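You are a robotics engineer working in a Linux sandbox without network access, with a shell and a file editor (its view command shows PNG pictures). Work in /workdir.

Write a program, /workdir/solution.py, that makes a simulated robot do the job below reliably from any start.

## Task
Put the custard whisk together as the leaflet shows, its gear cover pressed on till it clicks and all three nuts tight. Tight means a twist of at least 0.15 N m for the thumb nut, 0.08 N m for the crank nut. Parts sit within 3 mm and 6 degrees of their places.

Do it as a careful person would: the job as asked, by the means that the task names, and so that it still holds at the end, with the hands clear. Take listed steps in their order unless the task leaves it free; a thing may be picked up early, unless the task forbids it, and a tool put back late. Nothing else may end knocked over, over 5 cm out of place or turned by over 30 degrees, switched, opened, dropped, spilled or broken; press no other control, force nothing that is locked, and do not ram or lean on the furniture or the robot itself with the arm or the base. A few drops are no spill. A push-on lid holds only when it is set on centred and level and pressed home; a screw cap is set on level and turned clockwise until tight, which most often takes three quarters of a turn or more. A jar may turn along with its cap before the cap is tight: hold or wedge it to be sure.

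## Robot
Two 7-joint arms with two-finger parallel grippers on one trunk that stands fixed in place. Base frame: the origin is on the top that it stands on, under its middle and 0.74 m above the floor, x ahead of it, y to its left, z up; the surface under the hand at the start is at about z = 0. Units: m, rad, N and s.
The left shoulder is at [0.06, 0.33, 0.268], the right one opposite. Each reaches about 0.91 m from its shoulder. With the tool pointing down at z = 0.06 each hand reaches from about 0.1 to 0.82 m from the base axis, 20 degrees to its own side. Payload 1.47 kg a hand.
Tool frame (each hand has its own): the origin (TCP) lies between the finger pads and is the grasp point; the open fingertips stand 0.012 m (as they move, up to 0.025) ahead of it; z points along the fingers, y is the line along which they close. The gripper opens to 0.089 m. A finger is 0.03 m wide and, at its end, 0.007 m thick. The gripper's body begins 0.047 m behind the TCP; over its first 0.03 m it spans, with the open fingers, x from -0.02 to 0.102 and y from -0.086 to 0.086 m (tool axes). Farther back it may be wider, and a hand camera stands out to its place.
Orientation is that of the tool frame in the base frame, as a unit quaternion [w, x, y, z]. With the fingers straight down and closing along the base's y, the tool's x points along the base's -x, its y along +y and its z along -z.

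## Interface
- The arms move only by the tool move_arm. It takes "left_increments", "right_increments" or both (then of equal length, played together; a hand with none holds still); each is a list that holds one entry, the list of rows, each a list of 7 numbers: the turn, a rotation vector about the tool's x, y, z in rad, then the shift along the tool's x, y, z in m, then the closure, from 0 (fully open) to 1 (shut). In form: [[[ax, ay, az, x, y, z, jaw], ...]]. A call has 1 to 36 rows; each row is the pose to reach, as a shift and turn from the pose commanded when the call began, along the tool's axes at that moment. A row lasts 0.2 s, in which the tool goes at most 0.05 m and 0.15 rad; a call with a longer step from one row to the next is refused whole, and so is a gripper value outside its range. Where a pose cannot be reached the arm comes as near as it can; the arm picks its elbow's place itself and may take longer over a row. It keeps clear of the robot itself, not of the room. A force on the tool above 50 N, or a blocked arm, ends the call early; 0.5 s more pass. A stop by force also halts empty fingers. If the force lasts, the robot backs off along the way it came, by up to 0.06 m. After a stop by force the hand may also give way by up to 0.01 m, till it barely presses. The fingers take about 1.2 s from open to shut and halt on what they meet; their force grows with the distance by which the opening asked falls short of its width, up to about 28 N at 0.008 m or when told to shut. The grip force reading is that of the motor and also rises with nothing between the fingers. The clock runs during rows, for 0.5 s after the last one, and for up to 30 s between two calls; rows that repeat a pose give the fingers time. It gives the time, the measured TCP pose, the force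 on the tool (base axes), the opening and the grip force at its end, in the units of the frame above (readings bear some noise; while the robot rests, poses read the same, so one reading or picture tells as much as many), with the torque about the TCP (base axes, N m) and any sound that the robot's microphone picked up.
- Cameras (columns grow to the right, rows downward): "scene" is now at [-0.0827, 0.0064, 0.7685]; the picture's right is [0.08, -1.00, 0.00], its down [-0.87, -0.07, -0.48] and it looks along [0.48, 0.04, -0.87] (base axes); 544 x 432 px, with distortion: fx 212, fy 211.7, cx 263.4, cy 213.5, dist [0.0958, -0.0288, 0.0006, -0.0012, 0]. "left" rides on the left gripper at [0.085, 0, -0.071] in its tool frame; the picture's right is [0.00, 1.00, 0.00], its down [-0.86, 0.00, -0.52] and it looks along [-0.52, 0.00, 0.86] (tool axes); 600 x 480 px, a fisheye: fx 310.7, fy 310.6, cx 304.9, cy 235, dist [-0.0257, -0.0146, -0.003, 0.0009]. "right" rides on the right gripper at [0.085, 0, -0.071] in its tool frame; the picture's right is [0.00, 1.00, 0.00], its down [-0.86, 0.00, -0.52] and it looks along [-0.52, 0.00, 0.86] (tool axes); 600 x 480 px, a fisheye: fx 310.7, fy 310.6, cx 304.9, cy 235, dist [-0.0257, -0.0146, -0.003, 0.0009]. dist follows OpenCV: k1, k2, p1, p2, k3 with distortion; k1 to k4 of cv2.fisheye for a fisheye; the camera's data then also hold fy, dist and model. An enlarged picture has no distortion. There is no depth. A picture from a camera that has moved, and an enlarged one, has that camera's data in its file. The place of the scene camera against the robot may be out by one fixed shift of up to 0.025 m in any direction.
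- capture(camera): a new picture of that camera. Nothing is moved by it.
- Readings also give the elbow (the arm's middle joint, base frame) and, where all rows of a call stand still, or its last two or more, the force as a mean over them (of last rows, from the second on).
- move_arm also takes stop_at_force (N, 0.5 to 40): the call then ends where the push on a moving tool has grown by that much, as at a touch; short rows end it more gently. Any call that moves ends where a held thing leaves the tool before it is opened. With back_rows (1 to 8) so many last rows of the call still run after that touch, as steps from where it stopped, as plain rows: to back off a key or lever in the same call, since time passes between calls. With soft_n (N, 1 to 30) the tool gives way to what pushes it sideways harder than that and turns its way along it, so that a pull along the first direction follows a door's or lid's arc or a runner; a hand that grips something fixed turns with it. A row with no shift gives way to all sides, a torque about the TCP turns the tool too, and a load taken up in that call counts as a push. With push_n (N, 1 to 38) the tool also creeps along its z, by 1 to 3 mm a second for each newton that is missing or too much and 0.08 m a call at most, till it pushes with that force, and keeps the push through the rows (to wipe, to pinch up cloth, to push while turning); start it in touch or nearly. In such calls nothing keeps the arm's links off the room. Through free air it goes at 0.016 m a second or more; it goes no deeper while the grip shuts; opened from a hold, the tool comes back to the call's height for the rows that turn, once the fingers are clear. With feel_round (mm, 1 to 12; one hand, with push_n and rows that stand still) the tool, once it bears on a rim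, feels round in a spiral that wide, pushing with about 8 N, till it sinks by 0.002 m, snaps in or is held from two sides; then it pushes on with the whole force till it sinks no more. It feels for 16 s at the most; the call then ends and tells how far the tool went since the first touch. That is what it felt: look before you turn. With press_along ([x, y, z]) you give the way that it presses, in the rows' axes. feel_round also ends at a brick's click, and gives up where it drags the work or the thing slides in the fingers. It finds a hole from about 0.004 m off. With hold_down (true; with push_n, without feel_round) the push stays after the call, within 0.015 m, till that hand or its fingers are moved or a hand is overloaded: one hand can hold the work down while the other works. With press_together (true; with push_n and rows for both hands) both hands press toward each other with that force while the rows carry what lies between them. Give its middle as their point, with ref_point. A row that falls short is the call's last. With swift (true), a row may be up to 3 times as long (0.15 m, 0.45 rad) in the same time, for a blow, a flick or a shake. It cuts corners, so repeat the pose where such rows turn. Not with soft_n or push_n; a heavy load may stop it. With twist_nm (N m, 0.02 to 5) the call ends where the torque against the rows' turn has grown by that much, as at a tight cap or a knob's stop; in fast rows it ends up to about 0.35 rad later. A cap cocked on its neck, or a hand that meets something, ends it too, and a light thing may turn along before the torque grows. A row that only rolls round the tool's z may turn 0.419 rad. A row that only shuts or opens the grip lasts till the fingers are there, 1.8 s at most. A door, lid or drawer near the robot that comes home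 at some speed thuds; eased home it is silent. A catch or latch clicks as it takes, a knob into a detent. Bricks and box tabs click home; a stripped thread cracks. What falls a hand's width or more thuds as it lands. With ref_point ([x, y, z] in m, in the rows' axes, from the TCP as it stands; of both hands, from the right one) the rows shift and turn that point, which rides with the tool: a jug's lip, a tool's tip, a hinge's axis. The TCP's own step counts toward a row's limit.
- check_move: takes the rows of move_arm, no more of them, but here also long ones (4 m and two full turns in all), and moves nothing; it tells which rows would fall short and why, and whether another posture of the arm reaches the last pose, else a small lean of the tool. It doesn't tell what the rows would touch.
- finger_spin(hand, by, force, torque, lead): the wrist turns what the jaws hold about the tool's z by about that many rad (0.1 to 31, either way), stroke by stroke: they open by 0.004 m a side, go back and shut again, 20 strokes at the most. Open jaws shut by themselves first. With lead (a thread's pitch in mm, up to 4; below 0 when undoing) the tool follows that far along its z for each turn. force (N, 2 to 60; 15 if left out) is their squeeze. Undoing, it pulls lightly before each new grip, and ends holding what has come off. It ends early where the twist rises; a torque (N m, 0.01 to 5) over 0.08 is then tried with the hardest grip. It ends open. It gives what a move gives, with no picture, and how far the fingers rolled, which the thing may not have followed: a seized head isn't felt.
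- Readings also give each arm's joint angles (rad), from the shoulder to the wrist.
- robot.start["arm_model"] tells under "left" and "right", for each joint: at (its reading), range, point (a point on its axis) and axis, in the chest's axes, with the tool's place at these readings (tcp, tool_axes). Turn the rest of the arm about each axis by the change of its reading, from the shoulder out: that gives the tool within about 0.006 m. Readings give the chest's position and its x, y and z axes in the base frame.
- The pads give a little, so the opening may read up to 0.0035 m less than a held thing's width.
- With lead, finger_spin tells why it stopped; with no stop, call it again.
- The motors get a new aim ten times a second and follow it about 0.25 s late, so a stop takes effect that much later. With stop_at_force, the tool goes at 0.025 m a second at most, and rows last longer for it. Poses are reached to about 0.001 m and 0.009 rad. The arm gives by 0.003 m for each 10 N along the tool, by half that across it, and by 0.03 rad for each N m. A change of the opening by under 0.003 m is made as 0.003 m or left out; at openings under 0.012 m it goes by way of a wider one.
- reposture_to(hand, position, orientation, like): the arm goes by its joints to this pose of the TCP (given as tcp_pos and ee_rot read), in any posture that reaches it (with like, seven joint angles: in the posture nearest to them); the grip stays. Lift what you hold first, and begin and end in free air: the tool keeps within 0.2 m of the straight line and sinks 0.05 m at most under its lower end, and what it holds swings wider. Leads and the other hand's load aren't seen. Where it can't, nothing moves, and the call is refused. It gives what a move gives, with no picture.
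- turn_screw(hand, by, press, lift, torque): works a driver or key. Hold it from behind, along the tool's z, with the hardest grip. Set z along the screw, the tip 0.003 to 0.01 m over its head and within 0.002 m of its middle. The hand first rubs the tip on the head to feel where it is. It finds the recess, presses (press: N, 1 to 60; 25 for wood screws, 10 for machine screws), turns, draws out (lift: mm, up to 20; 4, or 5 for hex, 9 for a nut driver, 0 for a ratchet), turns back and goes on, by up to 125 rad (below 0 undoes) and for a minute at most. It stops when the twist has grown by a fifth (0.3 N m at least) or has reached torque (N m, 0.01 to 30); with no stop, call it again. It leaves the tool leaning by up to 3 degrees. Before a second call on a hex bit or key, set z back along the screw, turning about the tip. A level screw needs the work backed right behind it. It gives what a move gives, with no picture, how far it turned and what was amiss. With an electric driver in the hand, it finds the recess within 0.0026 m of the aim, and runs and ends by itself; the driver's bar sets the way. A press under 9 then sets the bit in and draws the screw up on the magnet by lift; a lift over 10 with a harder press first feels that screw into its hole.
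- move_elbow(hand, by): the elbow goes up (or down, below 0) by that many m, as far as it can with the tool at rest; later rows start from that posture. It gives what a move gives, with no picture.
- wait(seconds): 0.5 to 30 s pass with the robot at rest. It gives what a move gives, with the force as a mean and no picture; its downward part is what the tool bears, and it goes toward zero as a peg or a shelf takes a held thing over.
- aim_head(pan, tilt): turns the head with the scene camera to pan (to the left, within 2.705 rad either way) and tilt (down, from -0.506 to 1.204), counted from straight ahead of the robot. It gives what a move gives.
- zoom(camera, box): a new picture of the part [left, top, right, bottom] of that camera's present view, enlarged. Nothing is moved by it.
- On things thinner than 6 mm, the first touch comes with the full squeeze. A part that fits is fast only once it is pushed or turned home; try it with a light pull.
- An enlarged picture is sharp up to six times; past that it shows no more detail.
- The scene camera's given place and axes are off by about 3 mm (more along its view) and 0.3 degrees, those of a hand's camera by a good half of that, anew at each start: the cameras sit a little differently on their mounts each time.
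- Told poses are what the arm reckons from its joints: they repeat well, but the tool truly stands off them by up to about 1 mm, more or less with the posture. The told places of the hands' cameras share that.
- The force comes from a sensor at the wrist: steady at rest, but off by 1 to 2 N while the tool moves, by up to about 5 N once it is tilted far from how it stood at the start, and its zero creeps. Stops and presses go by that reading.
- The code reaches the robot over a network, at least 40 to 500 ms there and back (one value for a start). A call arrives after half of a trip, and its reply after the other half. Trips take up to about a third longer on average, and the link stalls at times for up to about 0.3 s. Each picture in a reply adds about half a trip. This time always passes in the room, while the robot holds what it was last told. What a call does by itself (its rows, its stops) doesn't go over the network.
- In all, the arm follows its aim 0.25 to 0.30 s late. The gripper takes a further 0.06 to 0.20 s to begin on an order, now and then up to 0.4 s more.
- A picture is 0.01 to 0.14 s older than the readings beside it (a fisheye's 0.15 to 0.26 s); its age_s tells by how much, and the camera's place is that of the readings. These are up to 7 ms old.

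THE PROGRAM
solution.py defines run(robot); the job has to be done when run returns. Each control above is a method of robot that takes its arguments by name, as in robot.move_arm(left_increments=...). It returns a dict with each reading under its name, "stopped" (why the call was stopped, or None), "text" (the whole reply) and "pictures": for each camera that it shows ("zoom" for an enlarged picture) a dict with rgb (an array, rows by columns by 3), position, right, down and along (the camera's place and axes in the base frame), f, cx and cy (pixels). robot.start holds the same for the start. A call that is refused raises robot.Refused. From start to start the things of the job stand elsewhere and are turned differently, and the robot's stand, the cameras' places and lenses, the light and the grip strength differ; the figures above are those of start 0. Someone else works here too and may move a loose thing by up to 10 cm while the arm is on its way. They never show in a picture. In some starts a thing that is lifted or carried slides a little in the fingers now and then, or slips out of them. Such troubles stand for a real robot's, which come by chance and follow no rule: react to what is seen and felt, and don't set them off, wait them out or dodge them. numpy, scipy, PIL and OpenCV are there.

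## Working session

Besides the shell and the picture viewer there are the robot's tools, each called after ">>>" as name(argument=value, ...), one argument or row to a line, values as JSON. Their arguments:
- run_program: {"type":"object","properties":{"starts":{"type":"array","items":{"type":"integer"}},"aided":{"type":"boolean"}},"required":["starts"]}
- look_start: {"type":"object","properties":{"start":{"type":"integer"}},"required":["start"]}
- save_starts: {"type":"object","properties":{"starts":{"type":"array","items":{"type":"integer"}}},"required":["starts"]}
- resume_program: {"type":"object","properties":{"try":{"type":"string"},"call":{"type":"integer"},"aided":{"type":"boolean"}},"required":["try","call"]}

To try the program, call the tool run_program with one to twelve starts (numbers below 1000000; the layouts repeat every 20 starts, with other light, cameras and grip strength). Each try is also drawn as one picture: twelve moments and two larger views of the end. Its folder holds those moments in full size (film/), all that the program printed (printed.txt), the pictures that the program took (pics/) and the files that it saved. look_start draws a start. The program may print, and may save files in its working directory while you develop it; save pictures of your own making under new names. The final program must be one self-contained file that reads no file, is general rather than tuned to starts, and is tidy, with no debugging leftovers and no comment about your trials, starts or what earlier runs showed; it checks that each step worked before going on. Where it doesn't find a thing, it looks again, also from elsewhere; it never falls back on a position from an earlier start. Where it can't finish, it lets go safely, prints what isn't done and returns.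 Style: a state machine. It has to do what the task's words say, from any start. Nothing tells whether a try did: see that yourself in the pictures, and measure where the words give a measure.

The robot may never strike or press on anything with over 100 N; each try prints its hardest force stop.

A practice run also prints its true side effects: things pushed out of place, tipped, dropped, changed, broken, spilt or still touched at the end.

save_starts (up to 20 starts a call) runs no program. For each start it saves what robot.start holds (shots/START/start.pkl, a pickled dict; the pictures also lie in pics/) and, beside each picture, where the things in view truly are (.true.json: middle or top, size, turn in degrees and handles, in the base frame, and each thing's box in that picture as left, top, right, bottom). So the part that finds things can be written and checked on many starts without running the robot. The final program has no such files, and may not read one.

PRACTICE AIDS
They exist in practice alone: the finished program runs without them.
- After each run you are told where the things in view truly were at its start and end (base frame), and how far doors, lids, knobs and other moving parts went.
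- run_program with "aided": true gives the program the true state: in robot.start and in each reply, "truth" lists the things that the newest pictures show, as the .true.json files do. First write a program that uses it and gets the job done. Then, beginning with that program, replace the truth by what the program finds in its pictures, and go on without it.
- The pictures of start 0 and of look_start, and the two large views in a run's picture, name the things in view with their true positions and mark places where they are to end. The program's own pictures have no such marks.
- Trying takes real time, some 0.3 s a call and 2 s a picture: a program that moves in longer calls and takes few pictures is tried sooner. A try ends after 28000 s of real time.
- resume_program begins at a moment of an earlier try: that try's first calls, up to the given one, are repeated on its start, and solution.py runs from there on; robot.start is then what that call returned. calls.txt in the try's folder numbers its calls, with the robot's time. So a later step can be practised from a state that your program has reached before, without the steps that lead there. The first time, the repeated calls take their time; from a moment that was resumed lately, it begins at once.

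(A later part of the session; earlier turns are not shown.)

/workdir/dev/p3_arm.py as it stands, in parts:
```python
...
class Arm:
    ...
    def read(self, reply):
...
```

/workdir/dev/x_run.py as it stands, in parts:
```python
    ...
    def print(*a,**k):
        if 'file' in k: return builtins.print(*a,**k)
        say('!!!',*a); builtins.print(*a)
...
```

```bash
cd /workdir; tools/dev.sh $'SPIN=1\nRESUME="/workdir/runs/021_start67/ck/0263.pkl"\nSTOP=lambda job,state: job.step.kind=="cover"'; cat dev/x_run.py; cat dev/shim.py
```

```text
2372 solution.py
RESUME=None; EXP=None; SPIN=31
STOP=lambda job,state: job.step.setbacks>3
#OPTIONS
def note(name,fit,views=None,shape=None):
    say('  ',name,np.round(fit.scores,2),pz(fit.pose))
    if views:
        shape=shape or SHAPES[name.split(' ',1)[1]]
        for v in views:
            im=(255*(v.rgb[:,:,::-1]/255.)**0.7).astype(np.uint8).copy(); idx,w,_=visible_edges(shape,fit.pose,v,1200)
            for p in v.project(apply(fit.pose,shape.points[idx]))[0]: cv2.circle(im,(int(p[0]*16),int(p[1]*16)),10,(0,255,0),-1,cv2.LINE_AA,4)
            cv2.putText(im,'%d %s %.2f'%(NPIC[0]-1,name,fit.score),(3,16),0,0.6,(0,255,255),2); os.makedirs('fits',exist_ok=True)
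            cv2.imwrite('fits/%03d_%s.jpg'%(NPIC[0]-1,name.replace(' ','_')),im)
def checkpoint(job,state):
    r=job.robot; job.robot=None
    for a in job.arms: a.robot=None
    keep=(job.view.maps,job.view.blockers) if job.view else None
    if keep: job.view.maps,job.view.blockers={},[]
    os.makedirs('ck',exist_ok=True)
    d=dict(job.__dict__); pickle.dump((cloud(d),state,NCALL[0],NPIC[0]),open('ck/%04d.pkl'%NCALL[0],'wb'))
    job.robot=r
    if keep: job.view.maps,job.view.blockers=keep
    for a in job.arms: a.robot=r
CLS=lambda:{c.__name__:c for c in (Arm,Kinematics,Table,Thing,Step,Grasp,View,Pinch)}
def cloud(o,memo=None):
    memo={} if memo is None else memo
    if id(o) in memo: return memo[id(o)]
    if type(o).__name__ in CLS():
        d=memo[id(o)]={'__c':type(o).__name__}; d.update({k:cloud(v,memo) for k,v in o.__dict__.items()}); return d
    if isinstance(o,dict): return {k:cloud(v,memo) for k,v in o.items()}
    if isinstance(o,list): return [cloud(v,memo) for v in o]
    return o
def solid(o,memo):
    if id(o) in memo: return memo[id(o)]
    if isinstance(o,dict) and '__c' in o:
        x=memo[id(o)]=object.__new__(CLS()[o['__c']]); x.__dict__.update({k:solid(v,memo) for k,v in o.items() if k!='__c'}); return x
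    if isinstance(o,dict): return {k:solid(v,memo) for k,v in o.items()}
    if isinstance(o,list): return [solid(v,memo) for v in o]
    return o
def restore(path,robot):
    d,state,NCALL[0],NPIC[0]=pickle.load(open(path,'rb')); job=object.__new__(Job); job.__dict__.update(solid(d,{})); job.robot=robot
    for a in job.arms: a.robot=robot; a.hopeless=False
    if job.grasp and not hasattr(job.grasp.pinch,'play') or job.grasp and 'low' in job.grasp.pinch.__dict__:
        p=job.grasp.pinch; job.grasp.pinch=Pinch(stretch(p.low,p.high,p.x),p.width,p.yaws,p.fits)
    fresh=leaflet_steps()
    for s,f in zip(job.steps,fresh): s.__dict__.update({k:v for k,v in f.__dict__.items() if k not in ('done','setbacks')})
    for s in job.steps:
        if hasattr(s,'part'): s.done=s.part is not None; del s.part; job.jar_known=True; job.rise=job.step.catch*MM
    return job,state
def run(robot):
    import traceback,builtins
    global SPIN_BY,print
    SPIN_BY=SPIN
    cv2.setNumThreads(1)
    robot=Spy(robot)
    def print(*a,**k):
        if 'file' in k: return builtins.print(*a,**k)
        say('!!!',*a); builtins.print(*a)
    job,state=restore(RESUME,robot) if RESUME else (Job(robot),'survey')
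    try:
        if EXP: EXP(job); state=None
        while state:
            TAG[0]=state; say('==',state,job.step.kind if job.step else '','call',NCALL[0]); checkpoint(job,state)
            if STOP(job,state): print('dev stop'); break
            state=job.advance(state)
    except Exception:
        say(traceback.format_exc()[-1200:]); print('crashed in',state)
# ===== dev shim (never in the final program) =====
import time, pickle, os
np.set_printoptions(precision=2, suppress=True, linewidth=190)
T0=time.time(); NPIC=[0]; TAG=['']; NCALL=[0]
def say(*a):
    with open('log.txt','a') as f: print('[%4.0f]'%(time.time()-T0),*a,file=f)
def pz(P): return '%s t%.1f y%.1f'%(np.round(P[:3,3]*1000,1),tilt_of(P)/DEG,yaw_of(P)/DEG)
class Spy:
    def __init__(s,robot): s.r=robot; s.start=robot.start; s.Refused=robot.Refused; s.last=robot.start
    def __getattr__(s,name):
        f=getattr(s.r,name)
        def call(**kw):
            t=time.time(); r=f(**kw); NCALL[0]+=1; s.last=r
            side=kw.get('hand') or ('left' if 'left_increments' in kw else 'right' if 'right_increments' in kw else None)
            extra=[l[:260] for l in r['text'].split('\n') if l and not l.startswith(('left_','right_','chest','time_s','head','truth')) and 'allow a turn' not in l]
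            o={k:v for k,v in kw.items() if 'increments' not in k and k!='hand'}
            if name=='zoom': say('#%d'%NCALL[0],'zoom',NPIC[0],kw['camera'],kw['box'],'dt%.1f'%(time.time()-t))
            elif name=='check_move':
                if 'in reach' not in r['text']: say('#%d'%NCALL[0],'check',r['text'][:300])
            elif side:
                n=len(kw[side+'_increments'][0]) if side+'_increments' in kw else name
                say('#%d'%NCALL[0],side[0].upper(),n,o or '','dt%.1f'%(time.time()-t),np.round(np.array(r[side+'_tcp_pos'])*1000,1),'F',np.round(r[side+'_ft_force'],1),'M',np.round(r[side+'_moment'],2),'op%.1f'%(r[side+'_opening']*1000),'q7 %.2f'%r[side+'_joint angles'][6],extra or '')
            else: say('#%d'%NCALL[0],name,o,extra)
            return r
        return call
_picture=Arm.picture
def picture(self,box):
    v=_picture(self,box); v.number=NPIC[0]
    os.makedirs('views',exist_ok=True)
    pickle.dump(dict(png=cv2.imencode('.png',v.rgb,[cv2.IMWRITE_PNG_COMPRESSION,1])[1],camera=v.camera,focal=v.focal,centre=v.centre,tool=self.pose,opening=self.opening,side=self.side,tag=TAG[0],box=box,truth=self.robot.last.get('truth')),open('views/%03d.pkl'%NPIC[0],'wb')); NPIC[0]+=1
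    return v
Arm.picture=picture
```

>>> resume_program(
  try="021_start67",
  call=263,
)

```text
start 67: the program ran to its end; ended at 1353 s after 329 calls; force stops 0; side effects: none; picture: runs/024_start67/film.png
truly, at the start (base frame, m): whisk jar middle [0.323, 0.048, 0.053], turned 12.0 degrees; whisk bridge middle [0.303, 0.499, 0.031], turned -2.0 degrees; beater middle [0.243, 0.252, 0.025], turned -142.0 degrees; small gear middle [0.277, -0.362, 0.012], turned -104.0 degrees; beater middle [0.358, 0.374, 0.025], turned -36.0 degrees; small gear middle [0.349, -0.2, 0.016], turned -1.0 degrees; large gear middle [0.253, -0.155, 0.026], turned -16.0 degrees; crank middle [0.438, -0.294, 0.03], turned 92.0 degrees; thumb nut middle [0.341, 0.199, 0.019], turned 147.0 degrees; thumb nut middle [0.487, 0.142, 0.009], turned -7.0 degrees; gear cover middle [0.445, -0.156, 0.023], turned -90.0 degrees; crank nut middle [0.365, -0.135, 0.018], turned 56.0 degrees; gear board middle [0.38, -0.216, 0.005], turned -90.0 degrees; whisk leaflet middle [0.613, 0.05, 0.133], turned -90.0 degrees; beater board middle [0.331, 0.333, 0.014], turned -91.0 degrees
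truly, at the end (base frame, m): whisk jar middle [0.323, 0.049, 0.053], turned 11.0 degrees; whisk bridge middle [0.324, 0.05, 0.113], turned -169.0 degrees; beater middle [0.36, 0.056, 0.061], turned 102.0 degrees; small gear middle [0.36, 0.057, 0.102], turned -168.0 degrees; beater middle [0.286, 0.042, 0.061], turned -162.0 degrees; small gear middle [0.286, 0.042, 0.102], turned -79.0 degrees; large gear middle [0.324, 0.05, 0.114], turned -109.0 degrees; crank middle [0.438, -0.294, 0.03], turned 92.0 degrees; thumb nut middle [0.237, 0.033, 0.101], turned -36.0 degrees; thumb nut middle [0.41, 0.066, 0.101], turned 177.0 degrees; gear cover middle [0.445, -0.156, 0.023], turned -90.0 degrees; crank nut middle [0.365, -0.135, 0.018], turned 56.0 degrees; whisk leaflet middle [0.613, 0.05, 0.133], turned -90.0 degrees; gear board middle [0.38, -0.216, 0.005], turned -90.0 degrees; beater board middle [0.331, 0.333, 0.014], turned -91.0 degrees
large gear: the large gear is not where it was
large gear: the right arm has no clear way
large gear: the right arm has no clear way
large gear: something is in the fingers' way
large gear: the left arm has no clear way
large gear: the right arm has no clear way
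large gear: the right arm has no clear way
large gear: the right arm has no clear way
large gear: the right arm has no clear way
large gear: the grasp does not suit it after all
large gear: the large gear does not lie as it did
large gear: the large gear is not where it was
dev stop
```

```bash
cd /workdir; grep -v -E 'zoom|held|whisk' runs/024_start67/log.txt | cut -c1-230 | head -110
```

```text
[   1] == search large gear call 263
[   1] !!! large gear: the large gear is not where it was
[   8] #265 L 20  dt5.2 [331.  600.2 300.9] F [ 0.7 -0.7  0.4] M [ 0.13  0.08 -0.03] op0.0 q7 -1.93 
[  10] #266 L 2  dt1.9 [330.9 599.2 301. ] F [ 0.5 -0.7  0.1] M [ 0.12  0.06 -0.03] op0.0 q7 -1.92 
[  16] #268 R 13  dt4.9 [259.5 -99.9 202.8] F [ 0.5 -0.2  0.2] M [ 0.03  0.06 -0.01] op88.7 q7 -0.41 
[  19]    large gear [0.53] [ 160.6 -274.1   28.6] t127.0 y138.0
[  19] == choose large gear call 269
[  19] == look large gear call 269
[  25] #271 R 10  dt2.9 [ 182.2 -212.7  100.9] F [ 0.5 -0.1  0.4] M [ 0.04  0.04 -0.03] op88.7 q7 -0.00 
[  30]    look large gear [0.59] [ 161.6 -274.2   27.2] t126.7 y140.4
[  31] == plan large gear call 272
[  37] plan right fitting False cost 0.39 open 66  pitch 80 [ 155.4 -257.1   34.8] t131.1 y87.9
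[  37] == approach large gear call 272
[  48] #273 check right hand would fall short: row 24, 25 (row 24: the arm would meet the robot's body; short by 0.031 m and 0.0 rad; no clear posture reaches the last pose from here; it does with the tool turned by [-0.227, 0.279
[  50] #274 check right hand would fall short: row 24, 25 (row 24: the arm would meet the robot's body; short by 0.031 m and 0.0 rad; no clear posture reaches the last pose from here; it does with the tool turned by [-0.227, 0.279
[  53] #275 check right hand would fall short: row 17, 18 (row 17: the arm would meet the robot's body; short by 0.031 m and 0.0 rad; no clear posture reaches the last pose from here; it does with the tool turned by [-0.227, 0.279
[  55] #276 check right hand would fall short: row 24, 25 (row 24: the arm would meet the robot's body; short by 0.031 m and 0.0 rad; no clear posture reaches the last pose from here; it does with the tool turned by [-0.227, 0.279
[  57] #277 check right hand would fall short: row 24, 25 (row 24: the arm would meet the robot's body; short by 0.031 m and 0.0 rad; no clear posture reaches the last pose from here; it does with the tool turned by [-0.227, 0.279
[  60] #278 check right hand would fall short: row 17, 18 (row 17: the arm would meet the robot's body; short by 0.031 m and 0.0 rad; no clear posture reaches the last pose from here; it does with the tool turned by [-0.227, 0.279
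[  62] #279 check right hand would fall short: row 28, 29 (row 28: the arm would meet the robot's body; short by 0.031 m and 0.0 rad; no clear posture reaches the last pose from here; it does with the tool turned by [-0.227, 0.279
[  64] #280 check right hand would fall short: row 28, 29 (row 28: the arm would meet the robot's body; short by 0.031 m and 0.0 rad; no clear posture reaches the last pose from here; it does with the tool turned by [-0.227, 0.279
[  67] #281 check right hand would fall short: row 19, 20 (row 19: the arm would meet the robot's body; short by 0.031 m and 0.0 rad; no clear posture reaches the last pose from here; it does with the tool turned by [-0.227, 0.279
[  70] #282 check right hand would fall short: row 28, 29 (row 28: the arm would meet the robot's body; short by 0.031 m and 0.0 rad; no clear posture reaches the last pose from here; it does with the tool turned by [-0.227, 0.279
[  72] #283 check right hand would fall short: row 28, 29 (row 28: the arm would meet the robot's body; short by 0.031 m and 0.0 rad; no clear posture reaches the last pose from here; it does with the tool turned by [-0.227, 0.279
[  74] #284 check right hand would fall short: row 19, 20 (row 19: the arm would meet the robot's body; short by 0.031 m and 0.0 rad; no clear posture reaches the last pose from here; it does with the tool turned by [-0.227, 0.279
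[  76] #285 check right hand would fall short: row 16, 17 (row 16: the arm would meet the robot's body; short by 0.031 m and 0.0 rad; no clear posture reaches the last pose from here; it does with the tool turned by [-0.227, 0.279
[  78] #286 check right hand would fall short: row 16, 17 (row 16: the arm would meet the robot's body; short by 0.031 m and 0.0 rad; no clear posture reaches the last pose from here; it does with the tool turned by [-0.227, 0.279
[  80] #287 check right hand would fall short: row 21, 22 (row 21: the arm would meet the robot's body; short by 0.031 m and 0.0 rad; no clear posture reaches the last pose from here; it does with the tool turned by [-0.227, 0.279
[  84] #288 check right hand would fall short: row 16, 17 (row 16: the arm would meet the robot's body; short by 0.031 m and 0.0 rad; no clear posture reaches the last pose from here; it does with the tool turned by [-0.227, 0.279
[  85] #289 check right hand would fall short: row 16, 17 (row 16: the arm would meet the robot's body; short by 0.031 m and 0.0 rad; no clear posture reaches the last pose from here; it does with the tool turned by [-0.227, 0.279
[  88] #290 check right hand would fall short: row 21, 22 (row 21: the arm would meet the robot's body; short by 0.031 m and 0.0 rad; no clear posture reaches the last pose from here; it does with the tool turned by [-0.227, 0.279
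[  90] #291 check right hand would fall short: row 27, 28 (row 27: the arm would meet the robot's body; short by 0.031 m and 0.0 rad; no clear posture reaches the last pose from here; it does with the tool turned by [-0.227, 0.279
[  92] #292 check right hand would fall short: row 27, 28 (row 27: the arm would meet the robot's body; short by 0.031 m and 0.0 rad; no clear posture reaches the last pose from here; it does with the tool turned by [-0.227, 0.279
[  95] #293 check right hand would fall short: row 18, 19 (row 18: the arm would meet the robot's body; short by 0.031 m and 0.0 rad; no clear posture reaches the last pose from here; it does with the tool turned by [-0.227, 0.279
[  99] #294 check right hand would fall short: row 27, 28 (row 27: the arm would meet the robot's body; short by 0.031 m and 0.0 rad; no clear posture reaches the last pose from here; it does with the tool turned by [-0.227, 0.279
[ 101] #295 check right hand would fall short: row 27, 28 (row 27: the arm would meet the robot's body; short by 0.031 m and 0.0 rad; no clear posture reaches the last pose from here; it does with the tool turned by [-0.227, 0.279
[ 104] #296 check right hand would fall short: row 18, 19 (row 18: the arm would meet the robot's body; short by 0.031 m and 0.0 rad; no clear posture reaches the last pose from here; it does with the tool turned by [-0.227, 0.279
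[ 107] #297 check right hand would fall short: row 22, 23 (row 22: the arm would meet the robot's body; short by 0.031 m and 0.0 rad; no clear posture reaches the last pose from here; it does with the tool turned by [-0.227, 0.279
[ 110] #298 check right hand would fall short: row 22, 23 (row 22: the arm would meet the robot's body; short by 0.031 m and 0.0 rad; no clear posture reaches the last pose from here; it does with the tool turned by [-0.227, 0.279
[ 113] #299 check right hand would fall short: row 24, 25 (row 24: the arm would meet the robot's body; short by 0.031 m and 0.0 rad; no clear posture reaches the last pose from here; it does with the tool turned by [-0.227, 0.279
[ 116] #300 check right hand would fall short: row 24, 25 (row 24: the arm would meet the robot's body; short by 0.031 m and 0.0 rad; no clear posture reaches the last pose from here; it does with the tool turned by [-0.227, 0.279
[ 118] #301 check right hand would fall short: row 25, 26 (row 25: the arm would meet the robot's body; short by 0.031 m and 0.0 rad; no clear posture reaches the last pose from here; it does with the tool turned by [-0.227, 0.279
[ 120] #302 check right hand would fall short: row 26, 27 (row 26: the arm would meet the robot's body; short by 0.031 m and 0.0 rad; no clear posture reaches the last pose from here; it does with the tool turned by [-0.227, 0.279
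[ 123] #303 check right hand would fall short: row 27, 28 (row 27: the arm would meet the robot's body; short by 0.031 m and 0.0 rad; no clear posture reaches the last pose from here; it does with the tool turned by [-0.227, 0.279
[ 125] #304 check right hand would fall short: row 29, 30 (row 29: the arm would meet the robot's body; short by 0.031 m and 0.0 rad; no clear posture reaches the last pose from here; it does with the tool turned by [-0.227, 0.279
[ 125] !!! large gear: the right arm has no clear way
[ 125] == plan large gear call 304
[ 129] plan right fitting False cost 0.37 open 66  pitch -90 [ 156.8 -259.2   36.6] t140.6 y-99.8
[ 129] == approach large gear call 304
[ 134] #305 check right hand would fall short: row 16, 17 (row 16: the arm would meet the robot's body; short by 0.038 m and 0.0 rad; no clear posture reaches the last pose from here; it does with the tool turned by [-0.244, 0.349
[ 135] #306 check right hand would fall short: row 16, 17 (row 16: the arm would meet the robot's body; short by 0.038 m and 0.0 rad; no clear posture reaches the last pose from here; it does with the tool turned by [-0.244, 0.349
[ 138] #307 check right hand would fall short: row 25, 26 (row 25: the arm would meet the robot's body; short by 0.038 m and 0.0 rad; no clear posture reaches the last pose from here; it does with the tool turned by [-0.244, 0.349
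[ 140] #308 check right hand would fall short: row 16, 17 (row 16: the arm would meet the robot's body; short by 0.038 m and 0.0 rad; no clear posture reaches the last pose from here; it does with the tool turned by [-0.244, 0.349
[ 142] #309 check right hand would fall short: row 16, 17 (row 16: the arm would meet the robot's body; short by 0.038 m and 0.0 rad; no clear posture reaches the last pose from here; it does with the tool turned by [-0.244, 0.349
[ 143] #310 check right hand would fall short: row 25, 26 (row 25: the arm would meet the robot's body; short by 0.038 m and 0.0 rad; no clear posture reaches the last pose from here; it does with the tool turned by [-0.244, 0.349
[ 145] #311 check right hand would fall short: row 19, 20 (row 19: the arm would meet the robot's body; short by 0.038 m and 0.0 rad; no clear posture reaches the last pose from here; it does with the tool turned by [-0.244, 0.349
[ 147] #312 check right hand would fall short: row 19, 20 (row 19: the arm would meet the robot's body; short by 0.038 m and 0.0 rad; no clear posture reaches the last pose from here; it does with the tool turned by [-0.244, 0.349
[ 149] #313 check right hand would fall short: row 28, 29 (row 28: the arm would meet the robot's body; short by 0.038 m and 0.0 rad; no clear posture reaches the last pose from here; it does with the tool turned by [-0.244, 0.349
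[ 151] #314 check right hand would fall short: row 19, 20 (row 19: the arm would meet the robot's body; short by 0.038 m and 0.0 rad; no clear posture reaches the last pose from here; it does with the tool turned by [-0.244, 0.349
[ 152] #315 check right hand would fall short: row 19, 20 (row 19: the arm would meet the robot's body; short by 0.038 m and 0.0 rad; no clear posture reaches the last pose from here; it does with the tool turned by [-0.244, 0.349
[ 154] #316 check right hand would fall short: row 28, 29 (row 28: the arm would meet the robot's body; short by 0.038 m and 0.0 rad; no clear posture reaches the last pose from here; it does with the tool turned by [-0.244, 0.349
[ 156] #317 check right hand would fall short: row 23, 24 (row 23: the arm would meet the robot's body; short by 0.038 m and 0.0 rad; no clear posture reaches the last pose from here; it does with the tool turned by [-0.244, 0.349
[ 159] #318 check right hand would fall short: row 23, 24 (row 23: the arm would meet the robot's body; short by 0.038 m and 0.0 rad; no clear posture reaches the last pose from here; it does with the tool turned by [-0.244, 0.349
[ 161] #319 check right hand would fall short: row 17, 18 (row 17: the arm would meet the robot's body; short by 0.038 m and 0.0 rad; no clear posture reaches the last pose from here; it does with the tool turned by [-0.244, 0.349
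[ 162] #320 check right hand would fall short: row 23, 24 (row 23: the arm would meet the robot's body; short by 0.038 m and 0.0 rad; no clear posture reaches the last pose from here; it does with the tool turned by [-0.244, 0.349
[ 164] #321 check right hand would fall short: row 23, 24 (row 23: the arm would meet the robot's body; short by 0.038 m and 0.0 rad; no clear posture reaches the last pose from here; it does with the tool turned by [-0.244, 0.349
[ 166] #322 check right hand would fall short: row 17, 18 (row 17: the arm would meet the robot's body; short by 0.038 m and 0.0 rad; no clear posture reaches the last pose from here; it does with the tool turned by [-0.244, 0.349
[ 169] #323 check right hand would fall short: row 19, 20 (row 19: the arm would meet the robot's body; short by 0.038 m and 0.0 rad; no clear posture reaches the last pose from here; it does with the tool turned by [-0.244, 0.349
[ 170] #324 check right hand would fall short: row 19, 20 (row 19: the arm would meet the robot's body; short by 0.038 m and 0.0 rad; no clear posture reaches the last pose from here; it does with the tool turned by [-0.244, 0.349
[ 172] #325 check right hand would fall short: row 26, 27 (row 26: the arm would meet the robot's body; short by 0.038 m and 0.0 rad; no clear posture reaches the last pose from here; it does with the tool turned by [-0.244, 0.349
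[ 174] #326 check right hand would fall short: row 19, 20 (row 19: the arm would meet the robot's body; short by 0.038 m and 0.0 rad; no clear posture reaches the last pose from here; it does with the tool turned by [-0.244, 0.349
[ 176] #327 check right hand would fall short: row 19, 20 (row 19: the arm would meet the robot's body; short by 0.038 m and 0.0 rad; no clear posture reaches the last pose from here; it does with the tool turned by [-0.244, 0.349
[ 177] #328 check right hand would fall short: row 26, 27 (row 26: the arm would meet the robot's body; short by 0.038 m and 0.0 rad; no clear posture reaches the last pose from here; it does with the tool turned by [-0.244, 0.349
[ 181] #329 check right hand would fall short: row 16, 17, 18, 19, 20, 21, 22, 23, 24, 25, 26, 27 (row 16: the arm would meet the robot's body; short by 0.001 m and 0.07 rad; no clear posture reaches the last pose from here; it do
[ 183] #330 check right hand would fall short: row 16, 17, 18, 19, 20, 21, 22, 23, 24, 25, 26, 27 (row 16: the arm would meet the robot's body; short by 0.002 m and 0.105 rad; no clear posture reaches the last pose from here; it d
[ 185] #331 check right hand would fall short: row 20, 21, 22, 23, 24, 25, 26, 27, 28, 29 (row 20: the arm would meet the robot's body; short by 0.001 m and 0.087 rad; no clear posture reaches the last pose from here; it does with
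[ 188] #332 check right hand would fall short: row 20, 21, 22, 23, 24, 25, 26, 27, 28, 29 (row 20: the arm would meet the robot's body; short by 0.001 m and 0.087 rad; no clear posture reaches the last pose from here; it does with
[ 190] #333 check right hand would fall short: row 18, 19, 20, 21, 22, 23, 24, 25, 26, 27, 28, 29, 30 (row 18: the arm would meet the robot's body; short by 0.0 m and 0.105 rad; no clear posture reaches the last pose from here; it
[ 192] #334 check right hand would fall short: row 20, 21, 22, 23, 24, 25, 26, 27, 28, 29, 30, 31, 32 (row 20: the arm would meet the robot's body; short by 0.0 m and 0.175 rad; no clear posture reaches the last pose from here; it
[ 195] #335 check right hand would fall short: row 19, 20, 21, 22, 23, 24, 25, 26, 27, 28, 29, 30, 31 (row 19: the arm would meet the robot's body; short by 0.0 m and 0.209 rad; no clear posture reaches the last pose from here; it
[ 197] #336 check right hand would fall short: row 14, 15, 16, 17, 18, 19, 20, 21, 22, 23 (row 14: the arm would meet the robot's body; short by 0.0 m and 0.244 rad; no clear posture reaches the last pose from here; it does with t
[ 197] !!! large gear: the right arm has no clear way
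[ 197] == plan large gear call 336
[ 218] #338 R 13  dt2.9 [ 330.4 -480.9  300.1] F [ 0.5 -0.1  0.6] M [-0.01  0.06  0.01] op66.6 q7 -1.19 
[ 218] plan left fitting False cost 0.39 open 66  pitch 80 [ 155.4 -257.1   34.8] t131.1 y87.9
[ 218] == approach large gear call 338
[ 226] #340 L 20  dt4.1 [478.9  89.9 248.6] F [ 0.7 -0.5 -0.1] M [ 0.06  0.06 -0.07] op66.3 q7 -1.09 
[ 230] #341 L 20  dt3.9 [ 149.1 -227.8   60.7] F [ 0.5 -0.3 -0.2] M [ 0.02  0.02 -0.06] op66.3 q7 -2.02 
[ 232]    pick large gear [0.6  0.57] [ 161.2 -274.2   27.8] t126.5 y140.5
[ 233]    moved 0.8 mm 0.2 deg
[ 233] == take large gear call 342
[ 235] #343 L 5 {'stop_at_force': 8} dt2.0 [ 152.  -241.6   48.6] F [ 0.5 -0.4 -0.3] M [ 0.02  0.   -0.05] op66.3 q7 -2.08 
[ 236] #344 L 9 {'stop_at_force': 6} dt1.5 [ 152.2 -243.6   47.5] F [ 0.4 -0.3 -0.3] M [ 0.01  0.   -0.05] op66.3 q7 -2.07 ["left hand out of reach, approached as far as the arm can: row 3 (row 3: the arm would meet the robot's bo
[ 236] !!! large gear: something is in the fingers' way
[ 236] == recover large gear call 344
[ 238] #345 wait {'seconds': 1} []
[ 240] #346 L 7 {'stop_at_force': 20} dt2.4 [ 145.7 -214.3   73.2] F [ 0.7 -0.6  0. ] M [ 0.08  0.03 -0.07] op66.3 q7 -2.13 
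[ 240] == choose large gear call 346
[ 240] == look large gear call 346
[ 249] #348 L 20  dt4.0 [491.9 172.4 254.5] F [ 0.7 -0.5 -0.4] M [ 0.05  0.06 -0.06] op66.3 q7 -1.42 
[ 253] #349 L 18  dt3.7 [329.5 600.2 299.6] F [ 0.7 -0.7 -0.2] M [ 0.11  0.07 -0.04] op66.3 q7 -2.23 
[ 257] #351 R 18  dt3.8 [ 210.9 -263.4   99.3] F [0.1 0.2 0.4] M [-0.03 -0.03  0.03] op88.7 q7 0.41 
[ 261]    look large gear [0.59] [ 161.9 -275.1   27.5] t126.5 y140.4
[ 261] == plan large gear call 352
[ 277] #354 R 18  dt3.9 [ 329.9 -480.3  299.6] F [0.2 0.1 0.4] M [-0.04  0.02  0.  ] op88.7 q7 -1.19 
[ 277] plan left fitting False cost 0.38 open 66  pitch -90 [ 157.1 -260.1   36.9] t140.7 y-100.3
[ 277] == approach large gear call 354
[ 281] #355 check left hand would fall short: row 19, 20 (row 19: the arm would meet the robot's body; short by 0.024 m and 0.0 rad; no clear posture reaches the last pose from here; it does with the tool turned by [-0.244, 0.349,
[ 289] #356 check left hand would fall short: row 18, 19 (row 18: the arm would meet the robot's body; short by 0.024 m and 0.0 rad; no clear posture reaches the last pose from here; it does with the tool turned by [-0.244, 0.349,
[ 293] #357 check left hand would fall short: row 18, 19 (row 18: the arm would meet the robot's body; short by 0.024 m and 0.0 rad; no clear posture reaches the last pose from here; it does with the tool turned by [-0.244, 0.349,
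```

```bash
cd /workdir; grep -v -E 'zoom|held|whisk|check (left|right)' runs/024_start67/log.txt | cut -c1-200 | sed -n 48,140p; cat dev/p3_arm.py
```

```text
[ 386] !!! large gear: the right arm has no clear way
[ 386] == plan large gear call 389
[ 398] plan right fitting False cost 0.28 open 66  pitch 120 [ 166.5 -265.2   39.7] t149.7 y-31.3
[ 398] == approach large gear call 389
[ 465] !!! large gear: the right arm has no clear way
[ 465] == plan large gear call 423
[ 481] plan right fitting False cost 0.86 open 66  pitch -150 [ 168.8 -274.9   40.3] t147.4 y37.6
[ 481] == approach large gear call 423
[ 541] !!! large gear: the right arm has no clear way
[ 541] == plan large gear call 444
[ 555] plan right fitting False cost 0.86 open 66  pitch 150 [ 168.8 -274.9   40.3] t147.4 y-142.4
[ 555] == approach large gear call 444
[ 601] !!! large gear: the right arm has no clear way
[ 601] == plan large gear call 468
[ 615] plan right fitting False cost 0.78 open 56 bulk pitch -178 [ 171.3 -269.3   38.3] t140.0 y180.0
[ 615] == approach large gear call 468
[ 629] #470 R 19  dt5.1 [ 196.6 -271.4   67.9] F [0.7 0.4 0. ] M [-0.03  0.05  0.04] op56.1 q7 0.27 
[ 632]    pick large gear [0.57 0.57] [ 162.1 -275.2   27.2] t126.6 y140.7
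[ 632] !!! large gear: the grasp does not suit it after all
[ 632] == plan large gear call 471
[ 650] plan right fitting False cost 0.78 open 56 bulk pitch -178 [ 171.5 -269.4   38. ] t140.0 y180.0
[ 650] == approach large gear call 471
[ 663] #473 R 2  dt0.9 [ 197.  -270.2   68.1] F [0.3 0.4 0.3] M [-0.03  0.    0.05] op56.1 q7 0.27 
[ 666]    pick large gear [0.57 0.59] [ 162.  -275.1   27.3] t126.6 y140.5
[ 666]    moved 0.1 mm 0.1 deg
[ 666] == take large gear call 474
[ 668] #475 R 5 {'stop_at_force': 8} dt2.0 [ 185.4 -269.7   54.4] F [0.4 0.3 0.4] M [-0.03  0.    0.05] op56.1 q7 0.27 
[ 670] #476 R 9 {'stop_at_force': 6} dt2.2 [ 171.2 -270.4   37.9] F [0.4 0.3 0.4] M [-0.02 -0.01  0.04] op56.1 q7 0.23 
[ 672] #477 R 1  dt2.0 [ 172.  -270.4   38.4] F [0.3 0.  3. ] M [-0.07  0.05  0.05] op27.2 q7 0.23 
[ 676] #478 R 7  dt3.5 [ 171.3 -269.9   82.9] F [ 0.4  0.3 -0.1] M [-0.04  0.01  0.04] op25.5 q7 0.38 
[ 676] == put_down large gear call 478
[ 702] #480 R 20  dt8.1 [ 205.6 -160.1  196.2] F [ 0.5 -0.1  0.1] M [0.02 0.06 0.01] op25.5 q7 -0.41 
[ 711] #481 R 17  dt9.5 [ 201.7 -122.9   76.8] F [0.4 0.  0.1] M [-0.02  0.09 -0.02] op25.2 q7 -0.75 
[ 722]    grip change 36 [ 0.88  0.02 -0.78] [-0.46 -2.76  1.84]
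[ 755] #484 R 2 {'stop_at_force': 10} dt3.8 [ 202.3 -123.5   57.3] F [ 0.4 -0.1  0.4] M [0.   0.11 0.01] op25.5 q7 -0.64 
[ 764] #485 R 24 {'stop_at_force': 5} dt8.4 [ 203.  -123.1   40.4] F [0.3 0.  0.7] M [0.   0.08 0.01] op25.2 q7 -0.54 ["stopped in row 19 (right hand): the force on the tool changed by as much as was 
[ 765] #486 R 1  dt1.4 [ 203.  -123.2   40.3] F [ 0.4 -0.1  0.4] M [-0.01  0.08  0.  ] op47.6 q7 -0.54 
[ 767] #487 R 7  dt2.0 [ 164.2 -124.    86.2] F [ 0.6 -0.1  0.1] M [0.   0.07 0.01] op47.6 q7 -0.73 
[ 767] == choose large gear call 487
[ 767] == look large gear call 487
[ 779] #489 R 20  dt4.2 [ 328.8 -480.8  300.7] F [ 0.4 -0.2  0.4] M [0.   0.04 0.01] op47.6 q7 -1.12 
[ 780] #490 R 1  dt0.9 [ 329.9 -479.3  300.4] F [ 0.4 -0.1  0.2] M [0.01 0.05 0.01] op47.6 q7 -1.12 
[ 785] #492 L 20  dt4.3 [ 234.8 -107.   158.3] F [ 0.4 -0.6  0.7] M [ 0.08  0.05 -0.01] op88.4 q7 0.23 
[ 787] #493 L 4  dt1.5 [ 228.9 -143.7  117. ] F [ 0.3 -0.5  0.1] M [ 0.08  0.04 -0.01] op88.4 q7 0.37 
[ 793]    look large gear [0.69] [ 220.2 -118.5   27.5] t126.0 y-64.0
[ 793] == plan large gear call 494
[ 812] #496 L 20  dt4.7 [319.1 526.2 285.2] F [ 0.5 -0.5  0. ] M [ 0.08  0.05 -0.04] op88.4 q7 -1.98 
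[ 813] #497 L 4  dt1.7 [329.5 600.  300.8] F [ 0.3 -0.6 -0.1] M [ 0.09  0.03 -0.02] op88.4 q7 -2.25 
[ 813] plan right fitting False cost 0.46 open 55  pitch -100 [ 226.4 -129.6   38.2] t152.4 y146.5
[ 813] == approach large gear call 497
[ 819] #499 R 20  dt4.9 [ 250.2 -190.3  175.2] F [ 0.5 -0.1  0.3] M [0.   0.04 0.03] op55.8 q7 1.24 
[ 822] #500 R 7  dt2.2 [ 237.8 -144.    73.2] F [0.3 0.1 0.5] M [-0.04  0.01  0.03] op55.8 q7 1.35 
[ 824]    pick large gear [0.59 0.66] [ 220.5 -118.9   27.3] t126.2 y-64.0
[ 824]    moved 0.5 mm 0.2 deg
[ 824] == take large gear call 501
[ 827] #502 R 5 {'stop_at_force': 8} dt2.6 [ 232.4 -138.2   56.8] F [0.4 0.  0.4] M [-0.02  0.03  0.03] op55.8 q7 1.30 
[ 829] #503 R 9 {'stop_at_force': 6} dt2.5 [ 226.5 -130.3   38.4] F [0.4 0.  0.4] M [-0.02  0.01  0.03] op55.8 q7 1.20 
[ 832] #504 R 1  dt2.4 [ 226.5 -130.3   38.5] F [ 0.4 -0.1  0.8] M [0.   0.03 0.03] op48.3 q7 1.20 
[ 835] #505 R 7  dt3.1 [ 226.4 -130.4   82.9] F [ 0.3  0.1 -0.2] M [-0.02  0.03  0.02] op48.3 q7 1.45 
[ 835] == put_down large gear call 505
[ 849] #507 R 20  dt9.2 [ 232.3 -135.5  156.1] F [ 0.4  0.3 -0.2] M [-0.02  0.03  0.05] op48.3 q7 -0.38 
[ 854] #508 R 17  dt5.5 [ 238.6 -139.9   68.6] F [0.3 0.2 0. ] M [-0.02 -0.02  0.05] op48.3 q7 -1.76 
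[ 857]    grip change 1 [0.6  0.07 0.84] [ 0.22  2.58 -0.24]
[ 863] #511 R 2 {'stop_at_force': 10} dt2.0 [ 238.7 -139.5   49.3] F [ 0.4  0.2 -0.1] M [-0.02  0.    0.06] op48.3 q7 -1.77 
[ 869] #512 R 24 {'stop_at_force': 5} dt6.5 [ 238.4 -139.5   30. ] F [0.5 0.2 0.9] M [-0.01  0.02  0.06] op48.3 q7 -1.78 ["stopped in row 23 (right hand): the force on the tool changed by as much as w
[ 871] #513 R 1  dt1.4 [ 238.4 -139.5   30. ] F [0.4 0.2 0.3] M [-0.02  0.    0.05] op57.1 q7 -1.78 
[ 872] #514 R 7  dt1.7 [ 281.8 -164.9   62.5] F [0.3 0.2 0. ] M [-0.01  0.01  0.03] op57.1 q7 -1.82 
[ 872] == choose large gear call 514
[ 872] == look large gear call 514
[ 878] #516 R 16  dt3.5 [ 330.8 -480.5  300.3] F [ 0.3 -0.2  0.3] M [0.01 0.04 0.01] op57.1 q7 -1.37 
[ 884] #518 L 20  dt5.7 [ 234.3 -107.2  158.9] F [ 0.5 -0.6 -0.2] M [ 0.09  0.07 -0.01] op88.4 q7 0.26 
[ 886] #519 L 3  dt1.6 [ 228.7 -143.7  128.8] F [ 0.4 -0.9  0.1] M [ 0.13  0.05 -0.02] op88.4 q7 0.39 
[ 891]    look large gear [0.52] [ 219.  -128.5    1.6] t0.3 y-130.6
[ 891] == plan large gear call 520
[ 895] plan left fitting True cost 0.38 open 32  pitch -0 [ 219.1 -128.5   49.4] t180.0 y-109.4
[ 895] == approach large gear call 520
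[ 905] #522 L 3 {'stop_at_force': 10} dt4.1 [ 219.6 -128.6   89.4] F [ 0.6 -0.7 -0.1] M [ 0.11  0.08 -0.02] op32.3 q7 0.27 
[ 908]    pick large gear [0.] [ 219.4 -127.4    1.4] t4.3 y-125.5
[ 908] !!! large gear: the large gear does not lie as it did
[ 908] == look large gear call 523
[ 916] #525 L 20  dt5.3 [325.9 561.7 291.9] F [ 0.7 -0.3 -0.4] M [ 0.04  0.08 -0.04] op32.3 q7 -2.14 
[ 917] #526 L 3  dt1.5 [330.7 600.  300.3] F [ 0.3 -0.6  0.1] M [ 0.09  0.02 -0.03] op32.3 q7 -2.29 
[ 922] #528 R 15  dt4.4 [ 222.8 -111.   116.4] F [ 0.5 -0.2  0.4] M [0.03 0.06 0.  ] op88.7 q7 -0.40 
[ 927]    look large gear [0.08] [ 254.6 -145.3   25.8] t102.4 y-179.7
[ 928] == search large gear call 529
[ 928] !!! large gear: the large gear is not where it was
[ 928] == survey large gear call 529
[ 935] #531 R 15  dt3.7 [ 330.8 -478.6  300.7] F [ 0.4 -0.2  0.2] M [0.01 0.06 0.02] op88.7 q7 -1.37 
[ 939] #533 L 13  dt3.6 [401.5 249.7 239.5] F [ 0.6 -0.5  0. ] M [ 0.08  0.06 -0.05] op88.7 q7 -1.61 
[ 946] #537 L 8  dt2.3 [400.7 429.9 239.5] F [ 0.5 -0.6  0.1] M [ 0.09  0.05 -0.04] op88.7 q7 -2.01 
[ 954] #541 L 8  dt2.7 [400.7 600.  239. ] F [ 0.6 -0.5  0. ] M [ 0.08  0.06 -0.04] op88.7 q7 -2.54 
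[ 961] #545 L 5  dt2.2 [330.1 600.6 299.6] F [ 0.8 -0.3 -0.1] M [ 0.04  0.1  -0.04] op88.7 q7 -2.31 
[ 965] #547 R 13  dt3.4 [ 401.  -119.6  240.2] F [0.3 0.  0. ] M [-0.01  0.03  0.01] op88.7 q7 -0.84 
# ---------------------------------------------------------------------------------------------
# Arms
# ---------------------------------------------------------------------------------------------

class Kinematics:
    """The arm's joints, to foresee which poses it reaches and which way its wrist has to turn."""

    def __init__(self, start, side):
        model = start["arm_model"][side]
        chest = shift(start["chest position"])
        self.at = np.array(model["at"])
        self.limits = np.array(model["range"])
        self.points = apply(chest, model["point"])
        self.axes = unit(np.array(model["axis"]))
        self.tool = chest @ frame(*model["tool_axes"], model["tcp"])
        self.shoulder = self.points[1]

    def chain(self, joints):
        """The tool's pose, and each joint's point and axis."""
        rot, offset = np.eye(3), np.zeros(3)
        points, axes = np.empty((7, 3)), np.empty((7, 3))
        for i in range(7):
            points[i], axes[i] = rot @ self.points[i] + offset, rot @ self.axes[i]
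            rot = rot @ cv2.Rodrigues(self.axes[i] * (joints[i] - self.at[i]))[0]
            offset = points[i] - rot @ self.points[i]
        pose = np.eye(4)
        pose[:3, :3] = rot
        return placed(pose, offset) @ self.tool, points, axes

    def follow(self, pose, joints, rounds=8):
        """Joints for a pose near the given joints' own, with the elbow drawn upright; None if there are none."""
        joints = np.array(joints, float)
        for _ in range(rounds):
            tool, points, axes = self.chain(joints)
            error = np.r_[pose[:3, 3] - tool[:3, 3], 0.3 * rotvec_of(pose @ tool.T)]
            jacobian = np.vstack([np.cross(axes, tool[:3, 3] - points).T, 0.3 * axes.T])
            solve = jacobian.T @ np.linalg.inv(jacobian @ jacobian.T + 1e-4 * np.eye(6))
            wish = np.zeros(7)
            wish[2] = -0.5 * joints[2]
            step = solve @ error + wish - solve @ (jacobian @ wish)
            joints += step * min(1.0, 0.6 / (np.abs(step).max() + 1e-9))
            if norm(error) < 2e-3 and np.abs(step).max() < 0.03:
                break
        return joints if norm(error) < 5e-3 else None

    def posture(self, pose):
        """The arm's natural joints for a pose, or None."""
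        wrist = pose[:3, 3] - 0.25 * pose[:3, 2] - self.shoulder
        joints = np.array([self.axes[0][2] * np.arctan2(wrist[1], wrist[0]), -0.3, 0, 2.4, 0, 1.0, 0])
        tool, _, axes = self.chain(joints)
        aligned = turn(swing(tool[:3, 2], pose[:3, 2])) @ tool
        joints[6] = rotvec_of(pose @ aligned.T) @ pose[:3, 2] * np.sign(axes[6] @ tool[:3, 2])
        joints = self.follow(pose, joints, 25)
        return None if joints is None else np.r_[joints[:6], wrap(joints[6])]

    def margin(self, joints):
        """How far the nearest joint is from its limit."""
        if joints is None:
            return -1.0
        return float(np.minimum(joints - self.limits[:, 0], self.limits[:, 1] - joints).min())


def glide(start, goal, step=0.04, roll=0.0, round_about=None):
    """Poses from start to goal, straight or round a vertical axis; lean and roll change evenly."""
    leans = [swing(-EZ, pose[:3, 2]) for pose in (start, goal)]
    yaws = [yaw_of(turn(-lean) @ pose @ FINGERS_DOWN) for lean, pose in zip(leans, (start, goal))]
    rolled = roll + wrap(yaws[1] - yaws[0] - roll)
    swept = np.hypot(rolled, norm(leans[1] - leans[0]))
    shares = np.linspace(0, 1, 30)[:, None]
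    track = start[:3, 3] + (goal[:3, 3] - start[:3, 3]) * shares
    if round_about is not None:
        ends = np.log([complex(*(pose[:2, 3] - round_about[:2])) for pose in (start, goal)])
        arc = np.exp(ends[0] + (ends[1] - ends[0]) * shares[:, 0])
        track[:, :2] = round_about[:2] + np.c_[arc.real, arc.imag]
    length = 29 * np.linalg.norm(np.diff(track, axis=0), axis=1).max()
    count = int(np.ceil(max(length / step, swept / min(0.13, step * 6), 1)))
    return [shift([np.interp(s, shares[:, 0], column) for column in track.T])
            @ turn(leans[0] + (leans[1] - leans[0]) * s) @ spin(yaws[0] + rolled * s) @ FINGERS_DOWN
            for s in np.arange(1, count + 1) / count]


def camera_pose(picture):
    return frame(picture["right"], picture["down"], picture["along"], picture["position"])


GIVE = 0.4 * MM  # how far the arm yields to each newton


class Arm:
    """One arm with its gripper and camera.

    aim: its commanded pose, as nearly as that can be told. load, grip: the part that it holds, and the pose of
    that in the tool's frame. sounds: what was heard as it moved. refused: poses to which it found no way.
    hopeless: no other posture would have helped with the last of those."""

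    def __init__(self, robot, side):
        self.robot, self.side = robot, side
        self.kinematics = Kinematics(robot.start, side)
        self.lens = robot.start["pictures"][side]
        self.sounds, self.refused, self.hopeless = "", [], False
        self.read(robot.start)
        self.mount = self.told_mount = inverse(self.pose) @ camera_pose(self.lens)
        self.asked = min(self.opening, WIDEST)
        self.white = self.load = self.grip = None

    def read(self, reply):
        w, x, y, z = reply[self.side + "_ee_rot"]
        self.pose = shift(reply[self.side + "_tcp_pos"]) @ turn(Rotation.from_quat([x, y, z, w]).as_rotvec())
        self.joints = np.array(reply[self.side + "_joint angles"])
        self.opening = reply[self.side + "_opening"]
        self.sounds += str(reply.get("heard") or "")
        self.aim = self.pose
        return reply

    @property
    def place(self):
        return self.pose[:3, 3].copy()

    @property
    def burden(self):
        """Points of the held part in the tool's frame."""
        return apply(self.grip, self.load.shape.skin[::3]) if self.load else np.zeros((0, 3))

    def rows(self, poses):
        closure = float(np.clip(1 - self.asked / WIDEST, 0, 1))
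        rows, rotvec = [], np.zeros(3)
        for pose in poses:
            step = inverse(self.aim) @ pose
            short = rotvec_of(step)
            rotvec = min(short, short - 2 * np.pi * unit(short), key=lambda option: norm(option - rotvec))
            rows.append([*map(float, rotvec), *map(float, step[:3, 3]), closure])
        return {self.side + "_increments": [rows]}

    def reaches(self, path, then=()):
        """Asks whether the arm can go along a path, and on through some more poses."""
        rows = path[::-(len(path) // 30 + 1)][::-1] + list(then)
        verdict = self.robot.check_move(**self.rows(rows))["text"]
        self.hopeless = "no clear posture" in verdict
        return "fall short" not in verdict

    def play(self, poses, **options):
        """One call, whatever comes of it."""
        if max(np.divide(gap_between(self.aim, poses[0]), (0.049, 0.148))) > 1:
            poses = glide(self.aim, poses[0])[:-1] + poses
        reply = self.read(self.robot.move_arm(**self.rows(poses[:36]), **options))
        if reply["stopped"]:
            return reply
        if "push_n" in options:
            self.aim = shift(-GIVE * np.array(reply[self.side + "_ft_force"])) @ self.pose
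        elif gap_between(self.pose, poses[-1])[0] < 2.5 * MM:
            self.aim = placed(self.pose, 0.7 * poses[-1][:3, 3] + 0.3 * self.place)
        return reply

    def follow(self, poses, **options):
        """Goes through poses in free air."""
        for first in range(0, len(poses), 20):
            part = poses[first:first + 20]
            stopped = self.play(part, **options)["stopped"]
            distance, angle = gap_between(self.pose, part[-1])
            if stopped or distance > 12 * MM or angle > 4 * DEG:
                raise Trouble(f"the {self.side} arm did not get where it was sent ({stopped})")

    def settle(self, pose, within=0.8 * MM):
        """Goes to a pose close by, and once more if the joints' play has left it too far off."""
        self.follow(glide(self.aim, pose, 5 * MM) + [pose], stop_at_force=8)
        if gap_between(self.pose, pose)[0] > within:
            self.follow([pose, pose])

    def feel(self, pose, force, step=2 * MM):
        """Goes slowly to a pose close by, or till it touches."""
        step = max(step, gap_between(self.aim, pose)[0] / 32)
        return self.play(glide(self.aim, pose, step) + [pose], stop_at_force=force)

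    def take_posture(self, joints):
        pose = self.kinematics.chain(joints)[0]
        x, y, z, w = Rotation.from_matrix(pose[:3, :3]).as_quat().tolist()
        if self.read(self.robot.reposture_to(hand=self.side, position=pose[:3, 3].tolist(), orientation=[w, x, y, z],
                                             like=joints.tolist()))["stopped"]:
            raise Trouble(f"the {self.side} arm was stopped")

    def spin(self, angle, **options):
        """Turns a nut stroke by stroke; tells why that stopped early, if it did."""
        options = {name: float(value) for name, value in options.items()}
        return self.read(self.robot.finger_spin(hand=self.side, by=float(angle), **options))["stopped"] or ""

    def set_opening(self, width):
        self.asked = width
        self.play([self.aim])

    def pixel_of(self, points):
        """Where points show in the hand camera's whole picture."""
        local = apply(inverse(self.pose @ self.mount), points)
        angle = np.arctan2(np.linalg.norm(local[..., :2], axis=-1), local[..., 2])[..., None]
        bent = angle * (1 + self.lens["dist"][0] * angle ** 2 + self.lens["dist"][1] * angle ** 4)
        return np.array([self.lens["cx"], self.lens["cy"]]) + self.lens["f"] * bent * unit(local[..., :2])

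    def picture(self, box):
        shot = self.robot.zoom(camera=self.side, box=[int(side) for side in box])["pictures"]["zoom"]
        self.pose = placed(camera_pose(shot) @ inverse(self.told_mount), self.place)
        return View(shot["rgb"], self.pose @ self.mount, shot["f"], (shot["cx"], shot["cy"]),
                    [(hand_shape(round(self.opening / MM)), self.pose)], self.white)

    def picture_of(self, points, border=8 * MM):
        """An enlarged picture that takes in these points."""
        pixels = self.pixel_of(np.vstack([np.reshape(points, (-1, 3)) + border * way for way in (*np.eye(3), *-np.eye(3))]))
        size = np.array(self.lens["rgb"].shape[1::-1])
        pixels = np.clip(pixels, 0, size)
        half = np.minimum(max(np.ptp(pixels, axis=0).max(), 100), size) / 2
        middle = np.clip((pixels.min(0) + pixels.max(0)) / 2, half, size - half)
        return self.picture([*(middle - half), *(middle + half)])

    def calibrate(self):
        """Finds how the camera really sits on the hand, by the outline of the open fingers."""
        views = []
        for box in ([110, 270, 230, 410], [385, 270, 505, 410]):
            view = self.picture(box)
            grey = cv2.GaussianBlur(view.rgb, (0, 0), 1).max(2)
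            dark, light = np.percentile(grey, (20, 70))
            outline = np.interp(grey, (0.65 * dark + 0.35 * light, 0.35 * dark + 0.65 * light + 1), (0, 200))
            views.append(View(np.dstack([outline] * 3), view.camera, view.focal, view.centre))
        pose = self.pose
        for reach in (6 * MM, 1.5 * MM):
            fit = fit_edges(finger_outline(), pose, views, reach, (4 * MM, 0.15 * DEG))
            pose = fit.pose
        note("fingers", Fit(inverse(self.pose) @ pose, fit.scores, fit.lengths, fit.slips))  # DEV
        if fit.scores.min() < 0.35:
            return False
        self.mount = inverse(pose) @ self.pose @ self.mount
        return True
```

```bash
cd /workdir; python3 - <<'E'
import glob,re
for f in sorted(glob.glob('runs/0[12]*/log.txt')):
    L=open(f).read().split('\n'); run=[]
    for l in L:
        if ' check ' in l and 'would fall short' in l: run.append('no clear posture' in l)
        else:
            if run and any(run) and 'no clear way' not in l: print(f,run,l[:100])
            run=[]
E
```

```text
runs/023_start67/log.txt [True, True, True, True, True, True, True, True, True, True, True, True] [1511] #368 L 2 {'stop_at_force': 15} dt1.0 [330.4 598.8 302.2] F [ 0.5 -0.6 -0.4] M [ 0.09  0.05 -0
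```

```bash
cd /workdir; cat runs/0[12]*/log.txt | grep ' check ' | sed -E 's/.*\(row [0-9]+: //; s/short by [0-9.]+ m and [0-9.]+ rad//; s/\[.*//' | cut -c1-130 | sort | uniq -c | sort -rn | head -20
```

```text
    336 joint 6, 7 at its end (1 is at the shoulder); ; another posture of the arm reaches the last pose)
    332 
    309 the arm would meet the robot's body; ; no clear posture reaches the last pose from here; it does with the tool turned by 
    172 the arm would meet the robot's body; ; another posture of the arm reaches the last pose)
    108 the arm would meet the other arm; ; another posture of the arm reaches the last pose)
     78 joint 1 at its end (1 is at the shoulder); ; another posture of the arm reaches the last pose)
     42 joint 1, 7 at its end (1 is at the shoulder); ; another posture of the arm reaches the last pose)
     38 joint 2, 7 at its end (1 is at the shoulder); ; another posture of the arm reaches the last pose)
     18 joint 1, 6 at its end (1 is at the shoulder); ; another posture of the arm reaches the last pose)
     16 joint 2, 7 at its end (1 is at the shoulder); ; no clear posture reaches the last pose from here; it does with the tool turned by 
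      8 joint 7 at its end (1 is at the shoulder); ; no clear posture reaches the last pose from here; it does with the tool turned by 
      8 joint 1 at its end (1 is at the shoulder); ; no clear posture reaches the last pose from here; it does with the tool turned by 
      4 the arm is stretched; ; no clear posture reaches the last pose from here; it does with the tool turned by 
      4 joint 7 at its end (1 is at the shoulder); ; another posture of the arm reaches the last pose)
      4 joint 5, 7 at its end (1 is at the shoulder); ; another posture of the arm reaches the last pose)
      3 joint 1, 7 at its end (1 is at the shoulder); ; no clear posture reaches the last pose from here; it does with the tool turned by 
      2 joint 1, 2, 7 at its end (1 is at the shoulder); ; no clear posture reaches the last pose from here; it does with the tool turned 
```

```bash
cd /workdir; grep -c -E 'at its end.*no clear posture' runs/0[12]*/log.txt | grep -v ':0'; grep -c -E ' check ' runs/02*/log.txt
```

```text
runs/023_start67/log.txt:22
runs/024_start67/log.txt:15
runs/020_start43/log.txt:11
runs/020_start47/log.txt:2
runs/020_start50/log.txt:11
runs/020_start51/log.txt:11
runs/020_start52/log.txt:11
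runs/020_start53/log.txt:43
runs/020_start54/log.txt:2
runs/020_start55/log.txt:11
runs/021_start44/log.txt:14
runs/021_start49/log.txt:11
runs/021_start56/log.txt:11
runs/021_start58/log.txt:11
runs/021_start59/log.txt:419
runs/021_start67/log.txt:7
runs/021_start73/log.txt:45
runs/021_start74/log.txt:12
runs/022_start59/log.txt:12
runs/023_start67/log.txt:348
runs/024_start67/log.txt:179
```

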